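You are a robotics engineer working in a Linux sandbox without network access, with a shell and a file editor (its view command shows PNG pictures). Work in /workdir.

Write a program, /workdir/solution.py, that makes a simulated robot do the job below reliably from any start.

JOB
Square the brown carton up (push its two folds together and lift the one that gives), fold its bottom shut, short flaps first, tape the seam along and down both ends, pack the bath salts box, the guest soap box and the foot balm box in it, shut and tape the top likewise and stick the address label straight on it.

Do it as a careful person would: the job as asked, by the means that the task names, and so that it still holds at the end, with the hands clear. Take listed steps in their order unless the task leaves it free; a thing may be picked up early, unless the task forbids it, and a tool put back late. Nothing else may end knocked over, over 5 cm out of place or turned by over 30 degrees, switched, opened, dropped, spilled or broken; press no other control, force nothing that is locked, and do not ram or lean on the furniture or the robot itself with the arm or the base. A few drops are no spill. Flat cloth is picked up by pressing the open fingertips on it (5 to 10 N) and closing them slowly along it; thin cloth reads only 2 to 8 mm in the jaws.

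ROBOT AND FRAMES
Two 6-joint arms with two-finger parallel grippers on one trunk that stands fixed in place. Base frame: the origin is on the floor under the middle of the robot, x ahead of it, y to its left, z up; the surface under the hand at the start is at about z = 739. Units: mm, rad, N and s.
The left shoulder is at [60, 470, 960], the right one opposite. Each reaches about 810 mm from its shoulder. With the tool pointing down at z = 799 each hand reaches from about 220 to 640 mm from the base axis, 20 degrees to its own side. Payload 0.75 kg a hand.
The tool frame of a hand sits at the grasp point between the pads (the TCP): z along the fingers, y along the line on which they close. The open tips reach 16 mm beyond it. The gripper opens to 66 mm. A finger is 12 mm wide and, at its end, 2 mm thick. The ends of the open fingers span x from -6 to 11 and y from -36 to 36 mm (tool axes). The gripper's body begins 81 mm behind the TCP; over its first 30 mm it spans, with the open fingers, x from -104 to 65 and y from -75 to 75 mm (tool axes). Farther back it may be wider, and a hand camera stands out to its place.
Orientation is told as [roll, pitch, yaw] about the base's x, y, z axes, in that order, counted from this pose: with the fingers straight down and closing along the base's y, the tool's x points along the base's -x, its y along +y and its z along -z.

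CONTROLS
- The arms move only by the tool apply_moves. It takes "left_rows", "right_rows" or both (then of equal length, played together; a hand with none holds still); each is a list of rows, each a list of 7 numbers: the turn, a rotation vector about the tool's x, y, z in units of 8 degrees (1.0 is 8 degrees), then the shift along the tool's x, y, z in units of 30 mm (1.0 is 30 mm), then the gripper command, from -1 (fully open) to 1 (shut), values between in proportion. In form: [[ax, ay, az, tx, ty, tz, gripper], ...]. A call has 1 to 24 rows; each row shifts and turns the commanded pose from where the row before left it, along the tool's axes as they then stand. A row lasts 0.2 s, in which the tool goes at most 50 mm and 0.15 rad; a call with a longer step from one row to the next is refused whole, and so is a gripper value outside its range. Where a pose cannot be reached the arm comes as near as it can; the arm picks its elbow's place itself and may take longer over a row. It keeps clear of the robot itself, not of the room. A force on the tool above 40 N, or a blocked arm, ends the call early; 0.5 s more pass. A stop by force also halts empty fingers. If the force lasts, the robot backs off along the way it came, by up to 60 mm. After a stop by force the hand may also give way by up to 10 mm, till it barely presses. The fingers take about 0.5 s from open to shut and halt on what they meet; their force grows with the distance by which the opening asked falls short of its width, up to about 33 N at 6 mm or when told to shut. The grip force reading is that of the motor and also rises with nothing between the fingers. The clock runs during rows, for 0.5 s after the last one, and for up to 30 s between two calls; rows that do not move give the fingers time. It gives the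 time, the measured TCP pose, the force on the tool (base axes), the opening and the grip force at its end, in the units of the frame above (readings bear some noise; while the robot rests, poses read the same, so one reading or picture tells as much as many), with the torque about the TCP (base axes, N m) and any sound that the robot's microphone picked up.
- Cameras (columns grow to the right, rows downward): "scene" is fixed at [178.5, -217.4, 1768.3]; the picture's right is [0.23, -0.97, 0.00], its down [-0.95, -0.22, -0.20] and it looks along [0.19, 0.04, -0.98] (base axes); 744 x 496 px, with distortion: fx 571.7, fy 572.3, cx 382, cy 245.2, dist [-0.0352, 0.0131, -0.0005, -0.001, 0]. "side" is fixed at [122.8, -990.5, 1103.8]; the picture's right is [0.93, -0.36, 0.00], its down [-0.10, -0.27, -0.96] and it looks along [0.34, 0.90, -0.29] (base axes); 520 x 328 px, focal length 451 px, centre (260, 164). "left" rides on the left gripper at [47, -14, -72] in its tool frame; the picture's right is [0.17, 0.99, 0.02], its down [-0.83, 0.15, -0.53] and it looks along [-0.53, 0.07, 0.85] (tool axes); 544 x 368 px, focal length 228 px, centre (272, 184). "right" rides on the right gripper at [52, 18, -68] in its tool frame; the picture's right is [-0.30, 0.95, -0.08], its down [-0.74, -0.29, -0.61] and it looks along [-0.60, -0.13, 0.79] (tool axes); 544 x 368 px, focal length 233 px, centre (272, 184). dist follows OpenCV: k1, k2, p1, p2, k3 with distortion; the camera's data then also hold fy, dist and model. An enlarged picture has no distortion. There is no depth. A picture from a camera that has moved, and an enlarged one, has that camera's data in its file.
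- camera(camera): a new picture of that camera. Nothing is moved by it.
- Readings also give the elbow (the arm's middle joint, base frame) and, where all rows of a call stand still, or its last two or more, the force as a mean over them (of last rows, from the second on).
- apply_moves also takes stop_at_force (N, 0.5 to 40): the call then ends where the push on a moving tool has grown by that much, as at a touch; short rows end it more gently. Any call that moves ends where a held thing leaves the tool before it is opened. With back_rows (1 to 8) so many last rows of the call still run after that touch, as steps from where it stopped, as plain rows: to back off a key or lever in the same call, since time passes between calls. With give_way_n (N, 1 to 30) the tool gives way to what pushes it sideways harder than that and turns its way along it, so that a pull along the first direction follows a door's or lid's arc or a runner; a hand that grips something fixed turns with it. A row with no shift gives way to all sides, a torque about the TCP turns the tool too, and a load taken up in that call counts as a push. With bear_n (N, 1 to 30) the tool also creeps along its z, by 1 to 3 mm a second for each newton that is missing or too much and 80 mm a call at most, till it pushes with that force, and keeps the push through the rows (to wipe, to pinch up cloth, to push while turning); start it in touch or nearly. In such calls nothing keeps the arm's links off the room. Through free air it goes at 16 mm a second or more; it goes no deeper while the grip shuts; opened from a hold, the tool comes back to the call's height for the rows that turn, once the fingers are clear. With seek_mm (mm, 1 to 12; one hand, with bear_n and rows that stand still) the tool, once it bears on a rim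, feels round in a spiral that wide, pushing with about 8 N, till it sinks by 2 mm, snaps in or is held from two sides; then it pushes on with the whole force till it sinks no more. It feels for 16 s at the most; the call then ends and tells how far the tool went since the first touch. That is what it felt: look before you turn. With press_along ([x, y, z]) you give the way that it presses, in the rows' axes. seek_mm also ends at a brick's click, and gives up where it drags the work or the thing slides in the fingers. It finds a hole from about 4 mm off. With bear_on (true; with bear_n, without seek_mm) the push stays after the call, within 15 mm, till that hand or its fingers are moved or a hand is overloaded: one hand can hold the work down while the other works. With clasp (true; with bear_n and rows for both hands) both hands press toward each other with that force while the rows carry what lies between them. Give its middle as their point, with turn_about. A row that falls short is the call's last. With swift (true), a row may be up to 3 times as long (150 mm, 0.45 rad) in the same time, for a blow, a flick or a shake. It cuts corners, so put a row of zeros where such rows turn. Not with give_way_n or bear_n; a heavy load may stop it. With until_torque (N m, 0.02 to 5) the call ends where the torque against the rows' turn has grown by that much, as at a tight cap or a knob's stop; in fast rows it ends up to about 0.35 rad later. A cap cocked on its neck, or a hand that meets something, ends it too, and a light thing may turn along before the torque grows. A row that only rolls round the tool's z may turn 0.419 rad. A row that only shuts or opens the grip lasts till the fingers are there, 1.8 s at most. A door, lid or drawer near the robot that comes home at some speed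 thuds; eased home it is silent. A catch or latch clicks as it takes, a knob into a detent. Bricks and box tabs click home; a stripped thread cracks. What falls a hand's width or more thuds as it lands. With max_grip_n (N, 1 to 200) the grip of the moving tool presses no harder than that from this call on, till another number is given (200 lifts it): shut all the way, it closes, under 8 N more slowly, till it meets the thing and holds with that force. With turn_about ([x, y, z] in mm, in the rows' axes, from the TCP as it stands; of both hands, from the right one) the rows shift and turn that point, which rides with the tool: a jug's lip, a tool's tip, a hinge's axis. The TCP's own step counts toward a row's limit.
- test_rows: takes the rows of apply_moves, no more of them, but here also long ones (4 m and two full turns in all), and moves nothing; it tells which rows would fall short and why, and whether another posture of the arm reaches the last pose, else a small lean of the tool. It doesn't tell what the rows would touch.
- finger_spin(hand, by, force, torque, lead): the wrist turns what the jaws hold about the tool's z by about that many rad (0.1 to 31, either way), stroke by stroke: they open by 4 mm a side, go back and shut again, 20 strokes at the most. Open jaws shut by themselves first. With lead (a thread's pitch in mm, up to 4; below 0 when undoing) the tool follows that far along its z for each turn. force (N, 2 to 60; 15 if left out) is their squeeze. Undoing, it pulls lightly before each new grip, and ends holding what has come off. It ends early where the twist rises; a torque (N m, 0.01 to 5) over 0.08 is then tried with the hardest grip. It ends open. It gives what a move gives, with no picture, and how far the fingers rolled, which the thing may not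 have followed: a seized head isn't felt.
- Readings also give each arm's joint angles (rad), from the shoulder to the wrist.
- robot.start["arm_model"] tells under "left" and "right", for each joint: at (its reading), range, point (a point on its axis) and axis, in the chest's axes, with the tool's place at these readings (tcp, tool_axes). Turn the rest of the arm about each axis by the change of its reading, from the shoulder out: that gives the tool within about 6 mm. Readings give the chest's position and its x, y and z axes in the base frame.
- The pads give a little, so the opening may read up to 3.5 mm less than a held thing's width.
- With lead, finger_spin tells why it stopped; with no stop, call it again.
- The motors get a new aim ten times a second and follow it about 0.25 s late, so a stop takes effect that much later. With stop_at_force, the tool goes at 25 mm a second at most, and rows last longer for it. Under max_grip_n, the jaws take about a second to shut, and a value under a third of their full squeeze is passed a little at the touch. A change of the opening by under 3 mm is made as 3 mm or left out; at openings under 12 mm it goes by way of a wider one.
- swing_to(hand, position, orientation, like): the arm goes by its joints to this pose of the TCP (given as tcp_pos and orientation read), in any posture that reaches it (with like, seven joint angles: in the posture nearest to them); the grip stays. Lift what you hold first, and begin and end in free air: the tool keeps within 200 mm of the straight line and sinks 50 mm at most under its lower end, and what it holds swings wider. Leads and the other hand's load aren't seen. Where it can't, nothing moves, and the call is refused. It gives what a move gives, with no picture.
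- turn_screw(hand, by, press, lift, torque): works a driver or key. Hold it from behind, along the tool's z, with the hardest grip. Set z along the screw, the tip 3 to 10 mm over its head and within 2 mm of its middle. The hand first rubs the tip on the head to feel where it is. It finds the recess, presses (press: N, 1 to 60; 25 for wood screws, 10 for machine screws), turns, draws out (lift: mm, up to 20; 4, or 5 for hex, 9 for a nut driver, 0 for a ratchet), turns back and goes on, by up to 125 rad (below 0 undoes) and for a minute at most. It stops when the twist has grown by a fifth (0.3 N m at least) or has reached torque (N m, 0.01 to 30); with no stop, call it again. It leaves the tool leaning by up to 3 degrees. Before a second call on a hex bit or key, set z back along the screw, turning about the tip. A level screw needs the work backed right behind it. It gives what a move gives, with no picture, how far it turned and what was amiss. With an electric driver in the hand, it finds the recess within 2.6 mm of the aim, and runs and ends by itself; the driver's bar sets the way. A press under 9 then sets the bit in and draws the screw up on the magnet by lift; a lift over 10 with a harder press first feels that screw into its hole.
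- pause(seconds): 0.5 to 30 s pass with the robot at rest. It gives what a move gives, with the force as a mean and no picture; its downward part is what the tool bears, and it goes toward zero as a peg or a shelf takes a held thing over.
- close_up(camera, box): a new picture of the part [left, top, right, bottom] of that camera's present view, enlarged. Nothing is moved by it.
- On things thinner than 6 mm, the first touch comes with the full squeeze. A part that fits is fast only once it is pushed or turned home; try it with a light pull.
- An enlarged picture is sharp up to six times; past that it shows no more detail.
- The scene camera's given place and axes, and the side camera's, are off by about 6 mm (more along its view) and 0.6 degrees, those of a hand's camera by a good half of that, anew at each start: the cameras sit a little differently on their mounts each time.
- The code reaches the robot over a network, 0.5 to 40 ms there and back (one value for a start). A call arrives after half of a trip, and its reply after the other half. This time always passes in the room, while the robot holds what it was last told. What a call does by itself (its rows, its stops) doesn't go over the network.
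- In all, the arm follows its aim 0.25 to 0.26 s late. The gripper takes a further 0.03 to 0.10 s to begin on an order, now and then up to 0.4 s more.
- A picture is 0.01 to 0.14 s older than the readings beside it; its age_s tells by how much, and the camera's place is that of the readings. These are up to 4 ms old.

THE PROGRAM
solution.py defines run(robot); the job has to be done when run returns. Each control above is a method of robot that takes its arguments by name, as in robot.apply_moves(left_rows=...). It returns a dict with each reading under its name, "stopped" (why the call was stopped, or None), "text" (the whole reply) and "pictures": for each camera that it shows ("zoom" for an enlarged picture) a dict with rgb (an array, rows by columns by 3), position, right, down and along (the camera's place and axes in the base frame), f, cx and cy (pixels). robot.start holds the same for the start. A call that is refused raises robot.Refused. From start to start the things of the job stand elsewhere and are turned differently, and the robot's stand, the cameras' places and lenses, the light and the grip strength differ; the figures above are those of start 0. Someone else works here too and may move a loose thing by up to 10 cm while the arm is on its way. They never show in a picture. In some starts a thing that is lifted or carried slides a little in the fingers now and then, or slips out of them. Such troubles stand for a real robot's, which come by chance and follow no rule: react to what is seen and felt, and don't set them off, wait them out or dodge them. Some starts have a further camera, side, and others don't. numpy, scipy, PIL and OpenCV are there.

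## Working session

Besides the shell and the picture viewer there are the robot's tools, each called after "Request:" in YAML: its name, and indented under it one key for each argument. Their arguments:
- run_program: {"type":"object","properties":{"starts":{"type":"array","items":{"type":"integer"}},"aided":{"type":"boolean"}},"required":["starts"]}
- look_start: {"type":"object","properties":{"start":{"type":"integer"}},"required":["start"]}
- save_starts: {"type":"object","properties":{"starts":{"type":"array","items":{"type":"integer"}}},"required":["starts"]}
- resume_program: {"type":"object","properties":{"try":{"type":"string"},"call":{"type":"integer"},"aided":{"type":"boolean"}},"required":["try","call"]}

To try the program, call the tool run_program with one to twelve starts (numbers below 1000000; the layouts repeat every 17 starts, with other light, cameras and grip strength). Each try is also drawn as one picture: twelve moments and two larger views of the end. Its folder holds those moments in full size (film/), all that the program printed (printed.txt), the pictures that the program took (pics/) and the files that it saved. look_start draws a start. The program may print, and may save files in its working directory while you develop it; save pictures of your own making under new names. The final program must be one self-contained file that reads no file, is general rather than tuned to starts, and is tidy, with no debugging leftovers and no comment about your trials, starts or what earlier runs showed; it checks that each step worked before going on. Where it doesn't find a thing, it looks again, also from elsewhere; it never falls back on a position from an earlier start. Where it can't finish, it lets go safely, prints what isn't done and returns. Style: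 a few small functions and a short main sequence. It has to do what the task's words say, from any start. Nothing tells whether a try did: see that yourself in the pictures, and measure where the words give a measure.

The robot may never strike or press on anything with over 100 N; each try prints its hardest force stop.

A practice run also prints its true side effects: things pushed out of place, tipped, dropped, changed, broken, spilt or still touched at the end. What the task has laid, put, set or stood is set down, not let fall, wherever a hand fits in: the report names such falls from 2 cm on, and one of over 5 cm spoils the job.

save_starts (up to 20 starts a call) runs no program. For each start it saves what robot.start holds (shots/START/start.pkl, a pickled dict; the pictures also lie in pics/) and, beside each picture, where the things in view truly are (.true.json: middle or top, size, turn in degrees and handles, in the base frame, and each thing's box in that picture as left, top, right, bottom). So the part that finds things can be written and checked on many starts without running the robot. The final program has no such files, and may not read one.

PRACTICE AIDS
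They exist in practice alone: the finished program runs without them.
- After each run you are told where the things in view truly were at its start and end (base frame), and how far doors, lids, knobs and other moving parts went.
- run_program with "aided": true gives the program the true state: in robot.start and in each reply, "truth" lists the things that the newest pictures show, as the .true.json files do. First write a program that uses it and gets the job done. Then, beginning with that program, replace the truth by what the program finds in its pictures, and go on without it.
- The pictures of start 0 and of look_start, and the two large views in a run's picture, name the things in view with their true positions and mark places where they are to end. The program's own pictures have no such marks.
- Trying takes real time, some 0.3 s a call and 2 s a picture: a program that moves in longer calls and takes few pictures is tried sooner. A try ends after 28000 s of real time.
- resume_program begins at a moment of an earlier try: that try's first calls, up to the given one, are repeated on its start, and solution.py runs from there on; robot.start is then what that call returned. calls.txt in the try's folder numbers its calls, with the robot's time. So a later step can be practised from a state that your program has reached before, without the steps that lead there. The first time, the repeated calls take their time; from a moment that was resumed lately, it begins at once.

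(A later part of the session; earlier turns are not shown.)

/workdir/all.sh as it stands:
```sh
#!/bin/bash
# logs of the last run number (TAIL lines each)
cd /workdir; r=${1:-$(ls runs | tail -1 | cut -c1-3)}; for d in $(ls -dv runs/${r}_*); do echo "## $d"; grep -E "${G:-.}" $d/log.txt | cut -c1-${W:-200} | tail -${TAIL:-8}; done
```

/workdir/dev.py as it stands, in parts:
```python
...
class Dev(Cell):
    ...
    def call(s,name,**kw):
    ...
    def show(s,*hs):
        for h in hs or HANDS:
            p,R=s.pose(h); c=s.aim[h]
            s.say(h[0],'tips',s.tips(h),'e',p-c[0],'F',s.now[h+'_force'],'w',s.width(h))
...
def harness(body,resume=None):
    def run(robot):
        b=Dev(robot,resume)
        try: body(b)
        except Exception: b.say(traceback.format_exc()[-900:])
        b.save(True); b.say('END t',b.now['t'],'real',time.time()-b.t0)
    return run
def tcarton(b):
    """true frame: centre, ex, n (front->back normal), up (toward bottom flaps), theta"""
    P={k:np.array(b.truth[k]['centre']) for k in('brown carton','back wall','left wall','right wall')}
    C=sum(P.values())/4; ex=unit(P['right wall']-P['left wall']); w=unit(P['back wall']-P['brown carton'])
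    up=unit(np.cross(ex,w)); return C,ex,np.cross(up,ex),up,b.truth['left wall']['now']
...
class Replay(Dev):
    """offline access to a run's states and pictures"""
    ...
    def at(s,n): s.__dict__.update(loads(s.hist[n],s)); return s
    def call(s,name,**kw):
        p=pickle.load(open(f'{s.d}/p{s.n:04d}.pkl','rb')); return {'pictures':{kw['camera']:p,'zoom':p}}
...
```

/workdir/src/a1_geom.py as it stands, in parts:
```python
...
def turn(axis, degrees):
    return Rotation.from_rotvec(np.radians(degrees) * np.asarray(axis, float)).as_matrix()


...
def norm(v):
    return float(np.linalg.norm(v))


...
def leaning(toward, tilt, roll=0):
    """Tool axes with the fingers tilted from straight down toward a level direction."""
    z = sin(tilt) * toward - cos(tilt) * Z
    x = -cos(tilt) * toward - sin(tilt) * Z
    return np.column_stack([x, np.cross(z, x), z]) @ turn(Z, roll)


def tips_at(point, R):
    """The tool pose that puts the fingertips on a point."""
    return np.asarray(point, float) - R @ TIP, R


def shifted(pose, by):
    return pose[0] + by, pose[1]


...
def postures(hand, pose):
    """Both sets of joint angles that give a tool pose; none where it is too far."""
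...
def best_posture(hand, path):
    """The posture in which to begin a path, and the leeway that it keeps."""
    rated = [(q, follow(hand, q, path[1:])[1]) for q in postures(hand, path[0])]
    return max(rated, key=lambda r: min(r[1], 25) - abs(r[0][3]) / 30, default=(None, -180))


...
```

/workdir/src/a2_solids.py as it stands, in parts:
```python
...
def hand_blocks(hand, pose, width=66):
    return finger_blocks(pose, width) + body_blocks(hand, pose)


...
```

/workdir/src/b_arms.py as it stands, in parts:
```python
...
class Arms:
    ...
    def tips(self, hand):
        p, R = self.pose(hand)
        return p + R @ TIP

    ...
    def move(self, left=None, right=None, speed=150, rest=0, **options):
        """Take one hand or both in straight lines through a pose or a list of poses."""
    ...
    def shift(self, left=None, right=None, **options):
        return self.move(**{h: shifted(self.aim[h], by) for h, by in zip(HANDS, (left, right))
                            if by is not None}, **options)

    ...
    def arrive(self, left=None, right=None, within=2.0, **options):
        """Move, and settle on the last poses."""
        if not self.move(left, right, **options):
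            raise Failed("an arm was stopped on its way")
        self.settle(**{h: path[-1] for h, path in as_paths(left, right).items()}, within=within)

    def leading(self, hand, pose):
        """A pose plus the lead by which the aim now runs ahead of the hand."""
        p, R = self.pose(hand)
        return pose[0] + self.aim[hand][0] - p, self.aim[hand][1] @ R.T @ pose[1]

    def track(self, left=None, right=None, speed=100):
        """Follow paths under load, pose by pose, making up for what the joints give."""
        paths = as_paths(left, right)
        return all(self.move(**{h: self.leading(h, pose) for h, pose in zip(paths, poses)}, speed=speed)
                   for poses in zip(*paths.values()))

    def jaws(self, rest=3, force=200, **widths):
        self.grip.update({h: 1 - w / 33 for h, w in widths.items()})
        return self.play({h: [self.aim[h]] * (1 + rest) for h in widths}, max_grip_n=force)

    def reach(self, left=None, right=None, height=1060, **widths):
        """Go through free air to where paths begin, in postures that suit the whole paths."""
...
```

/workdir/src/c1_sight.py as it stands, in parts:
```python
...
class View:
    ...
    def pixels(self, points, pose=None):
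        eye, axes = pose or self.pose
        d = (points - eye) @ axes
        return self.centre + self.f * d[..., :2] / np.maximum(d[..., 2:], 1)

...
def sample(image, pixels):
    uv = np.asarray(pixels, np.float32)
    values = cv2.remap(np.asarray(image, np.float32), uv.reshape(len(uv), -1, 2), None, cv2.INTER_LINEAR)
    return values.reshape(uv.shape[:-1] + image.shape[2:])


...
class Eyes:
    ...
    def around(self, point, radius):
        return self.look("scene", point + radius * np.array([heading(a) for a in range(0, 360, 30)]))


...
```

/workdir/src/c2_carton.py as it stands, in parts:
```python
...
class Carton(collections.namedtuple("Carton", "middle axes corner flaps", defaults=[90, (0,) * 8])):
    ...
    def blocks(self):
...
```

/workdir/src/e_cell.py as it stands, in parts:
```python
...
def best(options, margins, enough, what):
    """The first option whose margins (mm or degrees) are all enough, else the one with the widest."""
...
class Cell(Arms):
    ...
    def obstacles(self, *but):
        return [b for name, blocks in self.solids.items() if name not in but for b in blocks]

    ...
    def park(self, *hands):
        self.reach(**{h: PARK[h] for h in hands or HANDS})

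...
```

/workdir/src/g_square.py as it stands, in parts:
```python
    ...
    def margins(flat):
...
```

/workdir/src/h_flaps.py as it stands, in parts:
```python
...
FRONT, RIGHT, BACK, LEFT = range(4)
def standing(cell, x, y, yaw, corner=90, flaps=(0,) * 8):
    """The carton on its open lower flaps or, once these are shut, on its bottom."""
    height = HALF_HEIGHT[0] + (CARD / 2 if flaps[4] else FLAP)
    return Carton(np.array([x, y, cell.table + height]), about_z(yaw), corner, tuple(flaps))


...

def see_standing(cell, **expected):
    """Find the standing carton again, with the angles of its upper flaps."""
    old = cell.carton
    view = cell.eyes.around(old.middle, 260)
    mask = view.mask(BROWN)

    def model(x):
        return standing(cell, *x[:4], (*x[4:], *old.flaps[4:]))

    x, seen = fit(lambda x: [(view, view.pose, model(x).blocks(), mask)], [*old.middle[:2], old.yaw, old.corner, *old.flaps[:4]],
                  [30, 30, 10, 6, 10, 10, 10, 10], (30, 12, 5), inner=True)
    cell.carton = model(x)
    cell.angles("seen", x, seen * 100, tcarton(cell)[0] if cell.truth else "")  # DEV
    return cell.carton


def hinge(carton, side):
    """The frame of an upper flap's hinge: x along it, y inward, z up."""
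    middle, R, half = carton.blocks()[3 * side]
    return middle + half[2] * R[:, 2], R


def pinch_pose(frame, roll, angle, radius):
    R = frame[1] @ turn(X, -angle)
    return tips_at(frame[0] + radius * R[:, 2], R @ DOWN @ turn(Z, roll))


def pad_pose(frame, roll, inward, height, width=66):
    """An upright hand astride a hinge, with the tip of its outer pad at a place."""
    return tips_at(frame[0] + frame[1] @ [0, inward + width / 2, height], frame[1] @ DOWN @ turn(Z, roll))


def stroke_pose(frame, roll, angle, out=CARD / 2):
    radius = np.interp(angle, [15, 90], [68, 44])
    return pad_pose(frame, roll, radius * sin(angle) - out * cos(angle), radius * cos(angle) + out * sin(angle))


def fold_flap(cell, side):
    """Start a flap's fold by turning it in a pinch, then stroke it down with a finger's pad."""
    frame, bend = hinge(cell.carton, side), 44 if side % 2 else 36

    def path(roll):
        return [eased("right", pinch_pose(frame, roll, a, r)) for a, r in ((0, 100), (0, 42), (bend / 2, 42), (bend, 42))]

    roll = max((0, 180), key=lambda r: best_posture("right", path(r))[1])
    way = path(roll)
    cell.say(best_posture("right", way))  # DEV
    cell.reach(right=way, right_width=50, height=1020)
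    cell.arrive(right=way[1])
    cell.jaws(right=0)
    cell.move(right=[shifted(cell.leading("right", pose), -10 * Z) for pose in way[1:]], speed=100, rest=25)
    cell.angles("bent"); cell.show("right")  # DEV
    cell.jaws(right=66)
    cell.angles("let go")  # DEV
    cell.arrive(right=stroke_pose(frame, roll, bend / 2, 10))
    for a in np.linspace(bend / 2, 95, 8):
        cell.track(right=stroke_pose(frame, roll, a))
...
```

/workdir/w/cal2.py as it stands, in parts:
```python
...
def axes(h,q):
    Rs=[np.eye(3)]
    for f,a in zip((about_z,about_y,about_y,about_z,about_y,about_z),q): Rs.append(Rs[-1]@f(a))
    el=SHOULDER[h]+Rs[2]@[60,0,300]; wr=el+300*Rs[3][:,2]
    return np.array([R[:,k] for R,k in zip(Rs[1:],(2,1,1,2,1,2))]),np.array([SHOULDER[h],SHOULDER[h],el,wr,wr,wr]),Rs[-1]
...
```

View /workdir/w/a.png

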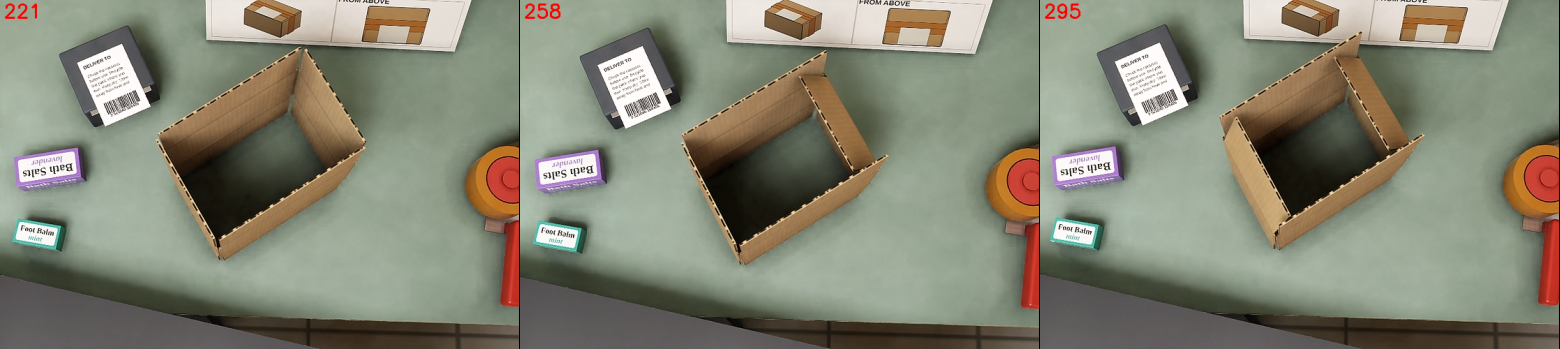

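```bash
cd /workdir && python3 - <<'E'
s=open('/workdir/src/h_flaps.py').read()
a=s.index('def see_standing')
s=s[:a]+'''def hinge(carton, side):
    """The frame of an upper flap's hinge: x along it, y inward, z up."""
    middle, R, half = carton.blocks()[3 * side]
    return middle + half[2] * R[:, 2], R


def flap_angle(view, carton, side):
    """The angle at which a flap's fluted edge shows; the old one where it doesn't."""
    origin, R = hinge(carton, side)
    angles, along = np.arange(-50, 100.0), np.arange(-60, 61, 2) * (1 if side % 2 else 1.5)
    edge = origin + along[:, None] * R[:, 0] + FLAP * (sin(angles)[:, None] * R[:, 1] + cos(angles)[:, None] * Z)[:, None]
    tone = np.log(sample(view.bright, view.pixels(edge)) + 0.08)
    flutes = np.percentile(np.abs(tone[:, 2:] - tone[:, :-2]), 50, axis=1)
    flutes *= 1 - np.abs(angles - carton.flaps[side]) / 200
    return angles[flutes.argmax()] if flutes.max() > 0.07 else carton.flaps[side]


def see_standing(cell, *expected):
    """Find the standing carton again, with the angles of its upper flaps; some are expected anew as (side, angle)."""
    old = cell.carton
    view = cell.eyes.around(old.middle, 260)
    mask = view.mask(BROWN)

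    def model(x):
        return standing(cell, *x[:4], (*x[4:], *old.flaps[4:]))

    x = np.array([*old.middle[:2], old.yaw, old.corner, *(dict(expected).get(i, old.flaps[i]) for i in range(4))])
    for reaches in (30, 12), (20, 8), (8, 4):
        x, seen = fit(lambda x: [(view, view.pose, model(x).blocks(), mask)], x, [30, 30, 10, 6, 6, 6, 6, 6], reaches, inner=True)
        x[4:] = [flap_angle(view, model(x), side) for side in range(4)]
    cell.carton = model(x)
    cell.angles("seen", x, seen * 100, tcarton(cell)[0] if cell.truth else "")  # DEV
    return cell.carton


def flap_pose(frame, hand, angle, tilt, width=0, radius=46):
    """Fingers astride a flap, the outer one's tip on its face. hand is the hand's pose in the hinge's frame at angle 0."""
    F, T = turn(X, -angle), turn(X, -tilt)
    return tips_at(frame[0] + frame[1] @ (hand[0] + F @ [0, -CARD / 2, radius] + T @ [0, max(width, CARD) / 2, 0]), frame[1] @ T @ hand[1])


def pad_pose(frame, roll, inward, height, width=66):
    """An upright hand astride a hinge, with the tip of its outer pad at a place."""
    return tips_at(frame[0] + frame[1] @ [0, inward + width / 2, height], frame[1] @ DOWN @ turn(Z, roll))


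def fold_flap(cell, side):
    """Turn a flap half way down in a pinch, and on with the outer finger's pad while the jaws open."""
    frame, bend = hinge(cell.carton, side), 45 if side % 2 else 52
    begin = cell.carton.flaps[side]
    hands = ([(np.zeros(3), DOWN @ turn(Z, roll)) for roll in (0, 180)] if side % 2 else
             [(72 * end, leaning(-end, 45)) for end in (X, -X)])

    def pinch(hand):
        return [flap_pose(frame, hand, a, a, 0, r) for a, r in ((begin, 100), (begin, 46), ((begin + bend) / 2, 46), (bend, 46))]

    def stroke(hand):
        tilts = np.linspace(bend, 0 if side % 2 else 30, 7)
        return [(flap_pose(frame, hand, a, t, w), w) for a, t, w in zip(np.linspace(bend, 105, 7), tilts, (14, 20, 27, 33, 38, 42, 46))]

    hand = best(hands, lambda h: cell.margins("right", pinch(h) + [p for p, _ in stroke(h)], cell.obstacles()), 30, "fold a flap")
    way = pinch(hand)
    cell.reach(right=way + [p for p, _ in stroke(hand)], right_width=50, height=1020)
    cell.arrive(right=way[1])
    cell.jaws(right=0)
    cell.move(right=[shifted(cell.leading("right", pose), -10 * Z) for pose in way[1:]], speed=100)
    cell.angles("bent"); cell.show("right")  # DEV
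    for pose, width in stroke(hand):
        cell.grip["right"] = 1 - width / 33
        cell.track(right=shifted(pose, -2 * Z))
        cell.angles(cell.width("right"), frame[1].T @ (cell.pose("right")[0] - pose[0]), frame[1].T @ cell.now["right_force"])  # DEV
    cell.call("pause", seconds=5)
    cell.move(right=[cell.leading("right", flap_pose(frame, hand, a, 0 if side % 2 else 30, 46)) for a in (80, 50)], speed=80)
    cell.shift(right=70 * Z)
    see_standing(cell, (side, 56))


def crease(cell, side):
    """Squeeze a short flap toward its wall, so far that it stays level afterwards."""
    frame = hinge(cell.carton, side)
    roll = 180 * (cell.pose("right")[1][:, 1] @ frame[1][:, 1] < 0)
    cell.grip["right"] = -1
    cell.arrive(right=pad_pose(frame, roll, -16, 70))
    for inward, height, width in (-14, 20, 66), (-12, -5, 66), (-6, -28, 66), (-2, -28, 44), (-2, -28, 20):
        cell.grip["right"] = 1 - width / 33
        cell.track(right=pad_pose(frame, roll, inward, height, width))
        cell.angles(cell.width("right"), frame[1].T @ (cell.tips("right") - frame[0]), frame[1].T @ cell.now["right_force"])  # DEV
    cell.call("pause", seconds=6)
    cell.grip["right"] = -1
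    cell.move(right=[cell.leading("right", pad_pose(frame, roll, -10, h)) for h in (-20, 110)], speed=60)
    see_standing(cell, (side, 92))
'''
open('/workdir/src/h_flaps.py','w').write(s)
E
cat > w/t.py <<'E'
import sys; sys.path[:0]=['/workdir']
from dev import *
r=Replay('066_start0'); r.log=sys.stdout
for n in r.pics:
    r.at(n); t=time.time(); see_standing(r); print('%.1fs'%(time.time()-t))
E
python3 w/t.py
cat > solution.py <<'E'
import sys; sys.path.insert(0,'/workdir')
from dev import *
def body(b):
    for side in RIGHT,LEFT:
        fold_flap(b,side); assert b.carton.flaps[side]>40
        crease(b,side); assert b.carton.flaps[side]>70
    for side in BACK,FRONT:
        fold_flap(b,side)
    b.park('right'); see_standing(b)
run=harness(body,('066_start0',221))
E
echo "dev.flap_angle=lambda v,c,s:c.flaps[s]" > /tmp/x; sed -i '/^dev.fit=/r /tmp/x' dry.py; python3 dry.py
```

```text
[221] seen [ 408.7 -193.6  -44.6   87.3    0.     1.     3.     0. ] [83.9] [ 409.  -192.5  865. ]  | [[353.0, -245.0, 865.0], -44.0, 90]
0.3s
[258] seen [ 405.  -198.3  -45.7   86.     0.    38.     1.     0. ] [89.1] [ 406. -198.  865.]  | [[348.0, -248.0, 865.0], -46.0, 90]
0.3s
[295] seen [ 430.7 -218.8  -44.4   85.4    0.    39.     0.    17. ] [79.8] [ 431.5 -217.5  865. ]  | [[374.0, -268.0, 865.0], -45.0, 90]
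0.2s
[316] seen [ 465.7 -187.4  -43.9   86.6    4.    39.    -1.    17. ] [82.2] [ 468.  -184.8  865. ]  | [[411.0, -237.0, 865.0], -45.0, 90]
0.3s
[340] seen [ 435.6 -225.1  -45.1   87.8   28.5   94.9   19.7   20. ] [42.4] [ 432.5 -228.8  865. ]  | [[380.0, -285.0, 865.0], -41.0, 90]
0.3s
Traceback (most recent call last):
  File "/workdir/dry.py", line 49, in <module>
    try: solution.body(b)
         ~~~~~~~~~~~~~^^^
  File "/workdir/solution.py", line 8, in body
    fold_flap(b,side)
    ~~~~~~~~~^^^^^^^^
  File "/workdir/src/h_flaps.py", line 80, in fold_flap
    cell.reach(right=way + [p for p, _ in stroke(hand)], right_width=50, height=1020)
    ~~~~~~~~~~^^^^^^^^^^^^^^^^^^^^^^^^^^^^^^^^^^^^^^^^^^^^^^^^^^^^^^^^^^^^^^^^^^^^^^^
  File "/workdir/src/b_arms.py", line 129, in reach
    raise Failed("a place is out of reach")
dev.Failed: a place is out of reach

dry t=66 calls=59 
```

```bash
cd /workdir && cat > w/t.py <<'E'
import sys; sys.path[:0]=['/workdir']
from dev import *
np.set_printoptions(precision=0)
r=Replay('066_start0').at(221)
for fl in (0,90):
  c=standing(r,405,-195,-45,90,(0,)*4+(fl,)*4)
  for side in BACK,FRONT:
    frame=hinge(c,side)
    for e in (1,-1):
      for roll in (0,180):
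        h=(72*e*X,leaning(-e*X,45,roll))
        P=[flap_pose(frame,h,a,t,w,rr) for a,t,w,rr in((0,0,0,100),(0,0,0,46),(26,26,0,46),(52,52,0,46),(105,30,46,46))]
        print(fl,side,'end %+d'%(frame[1][:,0]@c.axes[:,0]*e*1.01),roll,best_posture('right',P)[1].__round__(),[postures('right',p)[:1] for p in P[::3]],[round(norm(p[0]-200*p[1][:,2]-SHOULDER['right'])) for p in P],round(min(gap(hand_blocks('right',p),TRUNK) for p in P)))
E
python3 w/t.py | sed 's/array//g'
```

```text
0 2 end -1 0 -2 [[([ 64.,  42.,  42., -45., 107.,  99.])], [([  71.,   20.,  107.,  -75.,   65., -178.])]] [584, 566, 481, 405, 417] 87
0 2 end -1 180 19 [[([ 64.,  42.,  43., -44., 107., -80.])], [([ 71.,  21., 106., -75.,  66.,   2.])]] [584, 566, 483, 409, 420] 70
0 2 end +1 0 -180 [[], [([   8.,   28.,   94.,   68.,   76., -179.])]] [620, 604, 525, 457, 467] 245
0 2 end +1 180 -180 [[], [([ 8., 29., 92., 68., 76.,  1.])]] [621, 605, 528, 461, 470] 249
0 0 end +1 0 -16 [[([   8.,   20.,   80.,   36.,  108., -124.])], [([ 17.,  59.,  36.,  37., 142., -78.])]] [500, 480, 544, 592, 577] 204
0 0 end +1 180 -16 [[([  8.,  20.,  80.,  36., 107.,  55.])], [([ 17.,  58.,  37.,  36., 142., 101.])]] [501, 481, 543, 591, 577] 207
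0 0 end -1 0 -1 [[([ 71.,  10.,  94., -40.,  97., 118.])], [([ 63.,  47.,  59., -38., 127.,  77.])]] [454, 431, 501, 554, 537] 119
0 0 end -1 180 -1 [[([ 71.,  10.,  94., -40.,  97., -61.])], [([  64.,   46.,   60.,  -38.,  127., -102.])]] [454, 431, 500, 552, 536] 78
90 2 end -1 0 8 [[([ 64.,  42.,  56., -42.,  97., 109.])], [([  71.,   29.,  109.,  -81.,   63., -165.])]] [561, 550, 466, 397, 412] 51
90 2 end -1 180 24 [[([ 64.,  43.,  56., -42.,  97., -70.])], [([ 71.,  30., 108., -80.,  63.,  15.])]] [561, 551, 468, 401, 415] 31
90 2 end +1 0 -180 [[], [([  8.,  36.,  96.,  71.,  73., 170.])]] [599, 589, 511, 449, 462] 211
90 2 end +1 180 -180 [[], [([ 8., 37., 94., 71., 73., -9.])]] [600, 590, 514, 454, 466] 211
90 0 end +1 0 -8 [[([   8.,   24.,   89.,   35.,   97., -132.])], [([ 17.,  64.,  40.,  31., 134., -86.])]] [473, 460, 529, 587, 573] 197
90 0 end +1 180 -8 [[([ 8., 24., 88., 35., 97., 48.])], [([ 17.,  64.,  41.,  30., 134.,  94.])]] [474, 462, 530, 586, 573] 199
90 0 end -1 0 6 [[([ 71.,  15., 102., -40.,  87., 127.])], [([ 63.,  53.,  62., -35., 120.,  84.])]] [424, 410, 486, 548, 533] 65
90 0 end -1 180 6 [[([ 71.,  15., 102., -39.,  87., -53.])], [([ 64.,  53.,  63., -34., 120., -95.])]] [424, 411, 485, 546, 532] 37
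```

```bash
cd /workdir && python3 - <<'E'
s=open('/workdir/src/h_flaps.py').read()
s=s.replace('''45 if side % 2 else 52''','''46''')
s=s.replace('''    hands = ([(np.zeros(3), DOWN @ turn(Z, roll)) for roll in (0, 180)] if side % 2 else
             [(72 * end, leaning(-end, 45)) for end in (X, -X)])
''','''    end = X if side == BACK else -X
    hands = [(72 * end * bool(lean), leaning(-end, lean, roll)) for lean in ((45, 55), (0,))[side % 2] for roll in (0, 180)]
''')
open('/workdir/src/h_flaps.py','w').write(s)
E
python3 dry.py
```

```text
dry t=82 calls=74 
```

Request:
resume_program:
  try: "066_start0"
  call: 8
  aided: true

```text
start 0: the program ran to its end; ended at 156 s after 101 calls; force stops 0; side effects: none; picture: runs/067_start0/film.png
truly, at the start (base frame, mm): brown carton middle [380.0, -240.0, 741.0], turned -55.0 degrees; bath salts box middle [356.0, 133.0, 757.0], turned 112.0 degrees; brown carton inside top [344.0, -265.0, 817.0], turned -55.0 degrees; guest soap box middle [286.0, -2.0, 753.0], turned -20.0 degrees; foot balm box middle [250.0, 121.0, 755.0], turned -87.0 degrees; address label middle [499.0, 56.0, 814.0], turned -52.0 degrees; brown carton back bottom flap middle [393.0, -413.0, 750.0], turned to 0.0 degrees (shut 90.0, open 0.0); label feeder middle [519.0, 72.0, 776.0], turned -52.0 degrees; brown carton back wall middle [466.0, -363.0, 750.0], turned to 178.0 degrees (shut 90.0, open 0.0); brown carton right bottom flap middle [416.0, -440.0, 743.0], turned to -0.0 degrees (shut 90.0, open 0.0); brown carton front bottom flap middle [307.0, -290.0, 741.0], turned to 0.0 degrees (shut 90.0, open 0.0); brown carton left bottom flap middle [290.0, -259.0, 747.0], turned to 0.0 degrees (shut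 90.0, open 0.0); brown carton left top flap middle [430.0, -162.0, 747.0], turned to 0.0 degrees (shut 90.0, open 0.0); brown carton left wall middle [360.0, -211.0, 747.0], turned to 2.0 degrees (shut 90.0, open 0.0); brown carton back top flap middle [539.0, -312.0, 750.0], turned to 0.0 degrees (shut 90.0, open 0.0); brown carton front top flap middle [453.0, -189.0, 741.0], turned to 0.0 degrees (shut 90.0, open 0.0)
truly, at the end (base frame, mm): brown carton middle [380.0, -240.0, 741.0], turned -55.0 degrees; bath salts box middle [356.0, 133.0, 757.0], turned 112.0 degrees; brown carton inside top [344.0, -265.0, 817.0], turned -55.0 degrees; guest soap box middle [286.0, -2.0, 753.0], turned -20.0 degrees; foot balm box middle [250.0, 121.0, 755.0], turned -87.0 degrees; address label middle [499.0, 56.0, 814.0], turned -52.0 degrees; label feeder middle [519.0, 72.0, 776.0], turned -52.0 degrees; red tape gun middle [458.0, -566.0, 768.0], turned 3.0 degrees; brown carton left top flap middle [430.0, -162.0, 747.0], turned to 0.0 degrees (shut 90.0, open 0.0); brown carton left wall middle [360.0, -211.0, 747.0], turned to 2.0 degrees (shut 90.0, open 0.0); brown carton front top flap middle [453.0, -189.0, 741.0], turned to 0.0 degrees (shut 90.0, open 0.0); brown carton left bottom flap middle [290.0, -259.0, 747.0], turned to 0.0 degrees (shut 90.0, open 0.0); brown carton right bottom flap middle [416.0, -440.0, 743.0], turned to -0.0 degrees (shut 90.0, open 0.0); brown carton front bottom flap middle [307.0, -290.0, 741.0], turned to 0.0 degrees (shut 90.0, open 0.0); brown carton back bottom flap middle [393.0, -413.0, 750.0], turned to 0.0 degrees (shut 90.0, open 0.0)
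truly, parts that move: brown carton back bottom flap turns from 90 (shut) to 0 (open) degrees: 0 at the start, 0 to 0 on the way, 0 at the end; brown carton back wall turns from 90 (shut) to 0 (open) degrees: 178 at the start, 178 to 178 on the way, 178 at the end; brown carton right bottom flap turns from 90 (shut) to 0 (open) degrees: -0 at the start, -0 to -0 on the way, -0 at the end; brown carton front bottom flap turns from 90 (shut) to 0 (open) degrees: 0 at the start, 0 to 0 on the way, 0 at the end; brown carton left bottom flap turns from 90 (shut) to 0 (open) degrees: 0 at the start, 0 to 0 on the way, 0 at the end; brown carton left top flap turns from 90 (shut) to 0 (open) degrees: 0 at the start, 0 to 0 on the way, 0 at the end; brown carton left wall turns from 90 (shut) to 0 (open) degrees: 2 at the start, 2 to 2 on the way, 2 at the end; brown carton back top flap turns from 90 (shut) to 0 (open) degrees: 0 at the start, 0 to 0 on the way, 0 at the end
```

```bash
cd /workdir && TAIL=100 ./all.sh; sed -n '213,223p' runs/066_start0/calls.txt | cut -c1-80
```

```text
## runs/067_start0
[228] bent bw=178 lw=2 | [[380.0, -240.0, 741.0], -55.0, 0]
[228] r tips [ 466.8 -249.4  940.5] e [-32.1   6.1 -28.8] F [0.6, -0.7, 0.7] w 0.0
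[229] 13.9 [-2.7 -0.8 -4.4] [-3.4 -0.6  0.3] bw=178 lw=2 | [[380.0, -240.0, 741.0], -55.0, 0]
[230] 20.0 [ -3.2   0.2 -12. ] [-0.5 -0.4 -2.6] bw=178 lw=2 | [[380.0, -240.0, 741.0], -55.0, 0]
[231] 27.0 [ 0.1  0.4 -4.1] [ 0.4  0.4 -3.5] bw=178 lw=2 | [[380.0, -240.0, 741.0], -55.0, 0]
[232] 33.1 [-0.7 -0.  -1.9] [ 4.2  0.1 -2. ] bw=178 lw=2 | [[380.0, -240.0, 741.0], -55.0, 0]
[233] 38.0 [-1.  -0.2 -1.7] [ 0.9 -0.6 -3. ] bw=178 lw=2 | [[380.0, -240.0, 741.0], -55.0, 0]
[234] 42.0 [-1.3  0.7 -0.8] [ 1.1 -0.4 -0.9] bw=178 lw=2 | [[380.0, -240.0, 741.0], -55.0, 0]
[235] 46.1 [1.8 0.7 7.3] [-5.4  1.2 -1.3] bw=178 lw=2 | [[380.0, -240.0, 741.0], -55.0, 0]
[239] seen [ 397.8 -231.6  -56.5   89.     2.5   56.     4.1    8.4] [37.2] [ 423.8 -271.2  775.8] bw=178 lw=2 | [[380.0, -240.0, 741.0], -55.0, 0]
[245] 66.1 [-1.1 16.8 22. ] [ 0.7 -1.2  2.6] bw=178 lw=2 | [[380.0, -240.0, 741.0], -55.0, 0]
[246] 66.1 [-1.5 19.  -4.6] [ 0.4 -0.7  2.3] bw=178 lw=2 | [[380.0, -240.0, 741.0], -55.0, 0]
[247] 66.1 [ -2.3  26.4 -29. ] [ 0.6 -1.3  2.9] bw=178 lw=2 | [[380.0, -240.0, 741.0], -55.0, 0]
[248] 44.1 [ -1.7  23.5 -31.4] [-6.   0.8 -0.9] bw=178 lw=2 | [[380.0, -240.0, 741.0], -55.0, 0]
[249] 20.0 [  0.1   7.7 -28.9] [-6.7  0.7 -0.4] bw=178 lw=2 | [[380.0, -240.0, 741.0], -55.0, 0]
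[252] seen [ 398.2 -231.9  -56.6   89.5  -13.3   90.1    4.1    8.9] [33.3] [ 423.8 -271.2  775.8] bw=178 lw=2 | [[380.0, -240.0, 741.0], -55.0, 0]
[259] bent bw=178 lw=2 | [[380.0, -240.0, 741.0], -55.0, 0]
[259] r tips [ 357.6 -166.   940.2] e [-34.9  -1.4 -27.3] F [0.4, 0.2, 1.7] w 0.0
[260] 13.9 [ 0.5 -1.8 -2.4] [0.4 0.2 1.9] bw=178 lw=2 | [[380.0, -240.0, 741.0], -55.0, 0]
[261] 20.0 [  4.1  -0.1 -12.2] [-0.5  0.7 -3.5] bw=178 lw=2 | [[380.0, -240.0, 741.0], -55.0, 0]
[262] 27.0 [ 0.  -0.5 -4.1] [-1.4  0.3 -2.7] bw=178 lw=2 | [[380.0, -240.0, 741.0], -55.0, 0]
[263] 33.1 [ 0.1 -0.4 -3. ] [-0.9  0.1 -1.9] bw=178 lw=2 | [[380.0, -240.0, 741.0], -55.0, 0]
[264] 38.0 [-0.7  0.5 -1.3] [-0.7  0.4 -2.3] bw=178 lw=2 | [[380.0, -240.0, 741.0], -55.0, 0]
[265] 42.0 [-0.4  1.4 -0.6] [-1.7  0.1 -2.2] bw=178 lw=2 | [[380.0, -240.0, 741.0], -55.0, 0]
[266] 46.1 [-0.4 -0.4  3.8] [ 2.7 -0.1  0.2] bw=178 lw=2 | [[380.0, -240.0, 741.0], -55.0, 0]
[270] seen [ 389.9 -236.6  -59.5   91.8   33.    90.1   17.6   51.7] [41.2] [ 423.8 -271.2  775.8] bw=178 lw=2 | [[380.0, -240.0, 741.0], -55.0, 0]
[276] 66.1 [ 0.2 20.3 24. ] [-0.6 -0.8  3.5] bw=178 lw=2 | [[380.0, -240.0, 741.0], -55.0, 0]
[277] 66.1 [ 2.5 21.6 -5.7] [ 0.2 -1.   3.1] bw=178 lw=2 | [[380.0, -240.0, 741.0], -55.0, 0]
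[278] 66.1 [  1.4  26.  -26.8] [-1.1  0.1  2.4] bw=178 lw=2 | [[380.0, -240.0, 741.0], -55.0, 0]
[279] 44.1 [  1.1  23.3 -30.8] [1.2 1.1 1.4] bw=178 lw=2 | [[380.0, -240.0, 741.0], -55.0, 0]
[280] 20.0 [  1.6   7.6 -31.6] [ 6.2  2.  -0.7] bw=178 lw=2 | [[380.0, -240.0, 741.0], -55.0, 0]
[283] seen [ 388.7 -237.6  -58.8   91.8   23.8   89.    17.1   91.9] [30.3] [ 423.8 -271.2  775.8] bw=178 lw=2 | [[380.0, -240.0, 741.0], -55.0, 0]
[287] STOP ['right hand out of reach, approached as far as the arm can: row 1 (row 1: the arm would meet the other arm; short by 14.0 mm and 0.0 rad)']
[289] STOP ['right hand out of reach, approached as far as the arm can: row 1 (row 1: the arm would meet the other arm; short by 11.0 mm and 0.0 rad)']
[289] bent bw=178 lw=2 | [[380.0, -240.0, 741.0], -55.0, 0]
[289] r tips [ 393.8 -141.1  950.5] e [0. 0. 0.] F [-2.3, -3.9, -0.6] w 0.0
[290] 13.9 [-0.4 -1.2 -8. ] [ 5.  -5.4 -2.7] bw=178 lw=2 | [[380.0, -240.0, 741.0], -55.0, 0]
[291] 20.0 [ 0.1 -0.6 -1.7] [ 3.6 -4.7 -2. ] bw=178 lw=2 | [[380.0, -240.0, 741.0], -55.0, 0]
[292] 27.0 [ 0.1 -0.6  0.1] [ 3.6 -4.4 -1.8] bw=178 lw=2 | [[380.0, -240.0, 741.0], -55.0, 0]
[293] 33.1 [0.7 1.3 0.9] [ 3.3 -3.8  0.3] bw=178 lw=2 | [[380.0, -240.0, 741.0], -55.0, 0]
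[294] 38.0 [1.1 0.9 2.2] [-0.1  1.6  1.7] bw=178 lw=2 | [[380.0, -240.0, 741.0], -55.0, 0]
[295] 42.0 [-0.6  1.1 -3.1] [-2.   4.7  0.4] bw=178 lw=2 | [[380.0, -240.0, 741.0], -55.0, 0]
[296] 46.1 [-0.  -0.2 -2.5] [-3.   3.7  0. ] bw=178 lw=2 | [[380.0, -240.0, 741.0], -55.0, 0]
[300] seen [ 382.8 -235.1  -54.4  112.6   29.5   85.8   58.5   -6. ] [29.5] [ 423.8 -271.2  775.8] bw=178 lw=2 | [[380.0, -240.0, 741.0], -55.0, 0]
[307] STOP ['right hand out of reach, approached as far as the arm can: row 3 (row 3: the arm would meet the other arm; short by 3.0 mm and 0.052 rad)']
[307] bent bw=178 lw=2 | [[380.0, -240.0, 741.0], -55.0, 0]
[307] r tips [ 320.4 -225.7  953.6] e [0. 0. 0.] F [-2.8, -4.8, -0.1] w 0.0
[308] STOP ['right hand out of reach, approached as far as the arm can: row 1 (row 1: the arm would meet the other arm; short by 8.0 mm and 0.105 rad)']
[308] 13.9 [ -0.8 -12.    8.1] [ 2.8 -4.5 -0.5] bw=178 lw=2 | [[380.0, -240.0, 741.0], -55.0, 0]
[309] STOP ['right hand out of reach, approached as far as the arm can: row 1 (row 1: the arm would meet the other arm; short by 13.0 mm and 0.087 rad)']
[309] 20.0 [ -0.6 -19.7  15.6] [ 2.6 -4.1 -0.1] bw=178 lw=2 | [[380.0, -240.0, 741.0], -55.0, 0]
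[310] STOP ['right hand out of reach, approached as far as the arm can: row 1 (row 1: the arm would meet the other arm; short by 19.0 mm and 0.07 rad)']
[310] 27.0 [ -0.6 -26.5  24.1] [ 1.7 -4.7  0.3] bw=178 lw=2 | [[380.0, -240.0, 741.0], -55.0, 0]
[311] STOP ['right hand out of reach, approached as far as the arm can: row 1 (row 1: the arm would meet the other arm; short by 17.0 mm and 0.035 rad)']
[311] 33.1 [ -0.6 -31.9  32.5] [ 1.2 -4.2  1.1] bw=178 lw=2 | [[380.0, -240.0, 741.0], -55.0, 0]
[312] STOP ['right hand out of reach, approached as far as the arm can: row 1 (row 1: the arm would meet the other arm; short by 18.0 mm and 0.017 rad)']
[312] 38.0 [ -0.6 -35.8  40.9] [ 1.8 -4.2  0.3] bw=178 lw=2 | [[380.0, -240.0, 741.0], -55.0, 0]
[313] STOP ['right hand out of reach, approached as far as the arm can: row 1 (row 1: the arm would meet the other arm; short by 16.0 mm and 0.0 rad)']
[313] 42.0 [ -0.6 -38.   48.9] [ 2.5 -3.  -0.1] bw=178 lw=2 | [[380.0, -240.0, 741.0], -55.0, 0]
[314] STOP ['right hand out of reach, approached as far as the arm can: row 1 (row 1: the arm would meet the other arm; short by 17.0 mm and 0.017 rad)']
[314] 46.1 [ -0.6 -38.8  56.8] [ 2.3 -4.7  1. ] bw=178 lw=2 | [[380.0, -240.0, 741.0], -55.0, 0]
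[316] STOP ['right hand out of reach, approached as far as the arm can: row 1 (row 1: the arm would meet the other arm; short by 13.0 mm and 0.017 rad)']
[318] seen [ 395.8 -244.9  -54.7  120.8   48.8   89.    57.3    1. ] [37.9] [ 423.8 -271.2  775.8] bw=178 lw=2 | [[380.0, -240.0, 741.0], -55.0, 0]
[322] seen [ 409.8 -268.9  -53.8  117.7   55.    89.3   59.2    6.8] [37.5] [ 423.8 -271.2  775.8] lw=2 | [[380.0, -240.0, 741.0], -55.0, 0]
[322] END t 156.3 real 111.0
213 346.9 s close_up
214 348.3 s apply_moves
215 349.0 s apply_moves
216 349.8 s apply_moves
217 350.9 s apply_moves
218 352.6 s apply_moves
219 353.6 s apply_moves
220 358.8 s apply_moves
221 358.8 s close_up
222 362.6 s apply_moves
223 363.5 s apply_moves
```

Request:
resume_program:
  try: "066_start0"
  call: 221
  aided: true

```text
start 0: the program ran to its end; ended at 385 s after 19 calls; force stops 0; side effects: none; picture: runs/068_start0/film.png
truly, at the start (base frame, mm): brown carton middle [380.0, -240.0, 741.0], turned -55.0 degrees; bath salts box middle [356.0, 133.0, 757.0], turned 112.0 degrees; brown carton inside top [344.0, -265.0, 817.0], turned -55.0 degrees; guest soap box middle [286.0, -2.0, 753.0], turned -20.0 degrees; foot balm box middle [250.0, 121.0, 755.0], turned -87.0 degrees; address label middle [499.0, 56.0, 814.0], turned -52.0 degrees; brown carton back bottom flap middle [393.0, -413.0, 750.0], turned to 0.0 degrees (shut 90.0, open 0.0); label feeder middle [519.0, 72.0, 776.0], turned -52.0 degrees; brown carton back wall middle [466.0, -363.0, 750.0], turned to 178.0 degrees (shut 90.0, open 0.0); brown carton right bottom flap middle [416.0, -440.0, 743.0], turned to -0.0 degrees (shut 90.0, open 0.0); brown carton front bottom flap middle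 [307.0, -290.0, 741.0], turned to 0.0 degrees (shut 90.0, open 0.0); brown carton left bottom flap middle [290.0, -259.0, 747.0], turned to 0.0 degrees (shut 90.0, open 0.0); brown carton left top flap middle [430.0, -162.0, 747.0], turned to 0.0 degrees (shut 90.0, open 0.0); brown carton left wall middle [360.0, -211.0, 747.0], turned to 2.0 degrees (shut 90.0, open 0.0); brown carton back top flap middle [539.0, -312.0, 750.0], turned to 0.0 degrees (shut 90.0, open 0.0); brown carton front top flap middle [453.0, -189.0, 741.0], turned to 0.0 degrees (shut 90.0, open 0.0)
truly, at the end (base frame, mm): brown carton middle [320.0, -210.0, 865.0], turned -43.0 degrees; bath salts box middle [356.0, 133.0, 757.0], turned 112.0 degrees; brown carton inside top [372.0, -154.0, 910.0], turned -43.0 degrees; guest soap box middle [379.0, 299.0, 753.0], turned 180.0 degrees; foot balm box middle [250.0, 121.0, 755.0], turned -87.0 degrees; address label middle [499.0, 56.0, 814.0], turned -52.0 degrees; brown carton right bottom flap middle [450.0, -225.0, 948.0], turned to 18.3 degrees (shut 90.0, open 0.0); brown carton back bottom flap middle [432.0, -105.0, 954.0], turned to 0.7 degrees (shut 90.0, open 0.0); brown carton front bottom flap middle [320.0, -210.0, 954.0], turned to -0.1 degrees (shut 90.0, open 0.0); brown carton right wall middle [458.0, -233.0, 865.0], turned to 86.0 degrees (shut 90.0, open 0.0); brown carton back wall middle [432.0, -105.0, 865.0], turned to 94.0 degrees (shut 90.0, open 0.0); brown carton left bottom flap middle [294.0, -81.0, 950.0], turned to 0.2 degrees (shut 90.0, open 0.0); brown carton right top flap middle [458.0, -233.0, 780.0], turned to 0.0 degrees (shut 90.0, open 0.0); brown carton left wall middle [294.0, -81.0, 865.0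], turned to 86.0 degrees (shut 90.0, open 0.0); brown carton back top flap middle [432.0, -105.0, 776.0], turned to 0.7 degrees (shut 90.0, open 0.0); brown carton front top flap middle [320.0, -210.0, 776.0], turned to 0.7 degrees (shut 90.0, open 0.0)
truly, parts that move: brown carton back bottom flap turns from 90 (shut) to 0 (open) degrees: 0 at the start, -3.7 to 1 on the way, 0.7 at the end; brown carton back wall turns from 90 (shut) to 0 (open) degrees: 178 at the start, 90.6 to 178 on the way, 94 at the end; brown carton right bottom flap turns from 90 (shut) to 0 (open) degrees: -0 at the start, -0 to 43.2 on the way, 18.3 at the end; brown carton front bottom flap turns from 90 (shut) to 0 (open) degrees: 0 at the start, -0.1 to 0 on the way, -0.1 at the end; brown carton left bottom flap turns from 90 (shut) to 0 (open) degrees: 0 at the start, 0 to 0.2 on the way, 0.2 at the end; brown carton left top flap turns from 90 (shut) to 0 (open) degrees: 0 at the start, -0.2 to 0 on the way, -0.2 at the end; brown carton left wall turns from 90 (shut) to 0 (open) degrees: 2 at the start, 2 to 89.4 on the way, 86 at the end; brown carton back top flap turns from 90 (shut) to 0 (open) degrees: 0 at the start, 0 to 0.7 on the way, 0.7 at the end
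```

```bash
cd /workdir; TAIL=100 ./all.sh | sed 's/ bw=[0-9]*//; s/ [lr]w=[0-9]*//g; s/\.0\b//g'
```

```text
## runs/068_start0
[229] bent rbf=43 | [[351, -243, 867], -44, 90]
[229] r tips [ 466.3 -246.3  949.5] e [ 0.9 -0.  -3.3] F [0.3, 0, 1.7] w 2.6
[230] 14.8 [-1.3 -2.6 -1.6] [-2.2 -1.1  3.1] rbf=34 | [[341, -234, 865], -45, 90]
[231] 20.6 [-2.8 -4.7 -7.7] [ 0.1 -1.2  2.6] rbf=37 | [[338, -231, 865], -45, 90]
[232] 26.7 [ -1.    6.  -10.3] [ 1.4 -0.4 -2.9] rbf=23 | [[321, -212, 865], -43, 90]
[233] 32.8 [-0.1  1.4 -3.8] [ 1.8  0.4 -3.5] rbf=18 | [[320, -212, 865], -43, 90]
[234] 37.7 [-0.4 -0.7 -1.9] [ 1.1 -0.2 -2.3] rbf=18 | [[320, -212, 865], -43, 90]
[235] 41.8 [ 0.4 -0.5  1.6] [ 2.7 -1.4  0.9] rbf=18 | [[321, -211, 865], -43, 90]
[236] 45.8 [1.5 1.6 6.4] [-6.   1.3  0.1] rbf=18 | [[320, -210, 865], -43, 90]
[240] seen [ 375.2 -158.3  -42.9   86.2    0.    19.     3.     0. ] [87.9] [ 376.  -157.2  865. ] rbf=18 | [[320, -210, 865], -43, 90]
[240] Traceback (most recent call last):
  File "/workdir/dev.py", line 62, in run
    try: body(b)
         ~~~~^^^
  File "solution.py", line 5, in body
    fold_flap(b,side); assert b.carton.flaps[side]>40
                              ^^^^^^^^^^^^^^^^^^^^^^^
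AssertionError
[240] END t 385.2 real 30.6
```

```bash
cd /workdir && (cat runs/041_start8/log.txt | head -30; cat runs/035_start8/log.txt | head -24) | sed 's/ bw=[0-9]*//; s/ [lr]w=[0-9]*//g; s/\.0\b//g' | cut -c1-150
```

```text
[98] deeper bbf=-2 fbf=-2 lbf=154 rbf=122 | [[355, -125, 866], -52, 90]
[99] deeper bbf=-2 fbf=-2 lbf=154 rbf=127 | [[355, -125, 866], -52, 90]
[100] deeper bbf=-2 fbf=-2 lbf=154 rbf=133 | [[355, -125, 866], -52, 90]
[101] deeper bbf=-2 fbf=-2 lbf=154 rbf=137 | [[355, -125, 866], -52, 90]
[102] deeper bbf=-2 fbf=-2 lbf=154 rbf=143 | [[355, -125, 866], -52, 90]
[103] deeper bbf=-2 fbf=-2 lbf=154 rbf=147 | [[355, -125, 866], -52, 90]
[103] l tips [358.8  -1.4 885.9] e [ 3.2 -1.1 -4.1] F [7.4, -11.8, 3.9] w 0
[103] r tips [ 468.  -145.2  877.4] e [-6.   9.6  5.4] F [0.3, 2.4, 4.4] w 0
[106] rel bbf=-2 lbf=93 rbf=99 | [[363, -144, 866], -52, 90]
[107] later bbf=-2 lbf=93 rbf=95 | [[363, -144, 866], -52, 90]
[111] cmd 15 bbf=8 btf=2 fbf=13 lbf=93 rbf=94 | [[366, -152, 866], -49, 90]
[112] cmd 30 bbf=10 btf=4 fbf=26 lbf=93 rbf=94 | [[368, -150, 866], -49, 90]
[113] cmd 45 bbf=11 btf=3 fbf=45 ftf=2 lbf=93 rbf=92 | [[367, -151, 866], -49, 90]
[114] cmd 60 bbf=10 btf=3 fbf=64 ftf=3 lbf=93 rbf=92 | [[367, -151, 866], -49, 90]
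[115] cmd 75 bbf=11 fbf=79 ftf=6 lbf=93 rbf=92 | [[363, -155, 865], -49, 90]
[116] cmd 90 bbf=11 btf=-2 fbf=90 ftf=8 lbf=93 rbf=92 | [[361, -156, 865], -49, 90]
[117] cmd 105 bbf=11 btf=-2 fbf=90 ftf=8 lbf=93 rbf=92 | [[361, -156, 865], -49, 90]
[117] l tips [479.7 -52.4 923.7] e [36.6 22.  19.4] F [6, 7, 14.5] w 0
[117] r tips [ 404.8 -110.8  928.7] e [ 0.7  5.6 21.2] F [-5.5, -4.1, 17.9] w 65.9
[118] END t 181 real 31.1
[73] [403.5 -70.  866. ] [ 0.5 -0.9  0. ] [-0.  0.  1.]
[73] (array([-56.4,  10. ,  97.5,  -2.2,  42.5, -85.8]), 30.538591215920157) (array([22.2, 31.1, 64.9, 29.7, 89. , 79.8]), 36.80073770107331) [212, 17
[76] rbf=17 | [[335, -105, 866], -55, 90]
[77] cmd 15 lbf=5 rbf=21 | [[352, -114, 866], -50, 90]
[78] cmd 30 bbf=-2 lbf=18 rbf=30 | [[351, -115, 866], -50, 90]
[79] cmd 45 bbf=-4 fbf=-2 lbf=33 rbf=40 | [[352, -114, 866], -50, 90]
[80] cmd 60 bbf=-5 fbf=-4 lbf=44 rbf=47 | [[352, -114, 866], -50, 90]
[81] cmd 75 bbf=-8 fbf=-7 lbf=55 rbf=57 | [[353, -113, 866], -50, 90]
[82] cmd 90 bbf=-6 fbf=-6 lbf=73 rbf=73 | [[354, -113, 866], -50, 90]
[83] l tips [379.9 -13.7 926.4] e [ 9.   0.6 10.5] F [-0.5, 3.8, 6.4] w 0
[83] r tips [ 444.  -132.1  928.1] e [ 7.1 -6.6 12.4] F [-1, -3.8, 11.7] w 64.5
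[84] rel lbf=38 rbf=42 | [[349, -115, 866], -51, 90]
[85] cmd 90 bbf=-2 fbf=-3 lbf=79 rbf=77 | [[349, -111, 866], -51, 90]
[85] l tips [374.8 -10.7 921.5] e [4.2 3.4 5.7] F [-5.1, 9.8, 4.7] w 0
[85] r tips [ 443.  -132.2  924. ] e [ 6.2 -6.7  8.3] F [0.4, -2.9, 9.5] w 64.8
[86] cmd 120 bbf=-2 fbf=-4 lbf=115 rbf=99 | [[348, -111, 866], -51, 90]
[86] l tips [367.6  -0.6 896.4] e [ 5.9 -1.7 -4. ] F [6.8, -10.8, 2.9] w 0
[86] r tips [ 441.2 -132.1  908.7] e [-4.5  8.4  8.4] F [1.5, 4.5, 7.9] w 65.1
[87] cmd 150 bbf=-2 fbf=-5 lbf=140 rbf=109 | [[348, -112, 866], -51, 90]
[87] l tips [361.5   7.7 884.1] e [ 5.  -1.9 -4.2] F [6.5, -9.9, 2.7] w 0
[87] r tips [ 441.5 -133.7  902.8] e [-9.3 15.3 14.6] F [1.5, 7.7, 18.5] w 65.1
[89] rel bbf=-2 fbf=-2 ftf=2 lbf=71 rbf=56 | [[348, -117, 866], -52, 90]
[90] END t 142.7 real 22.5
```

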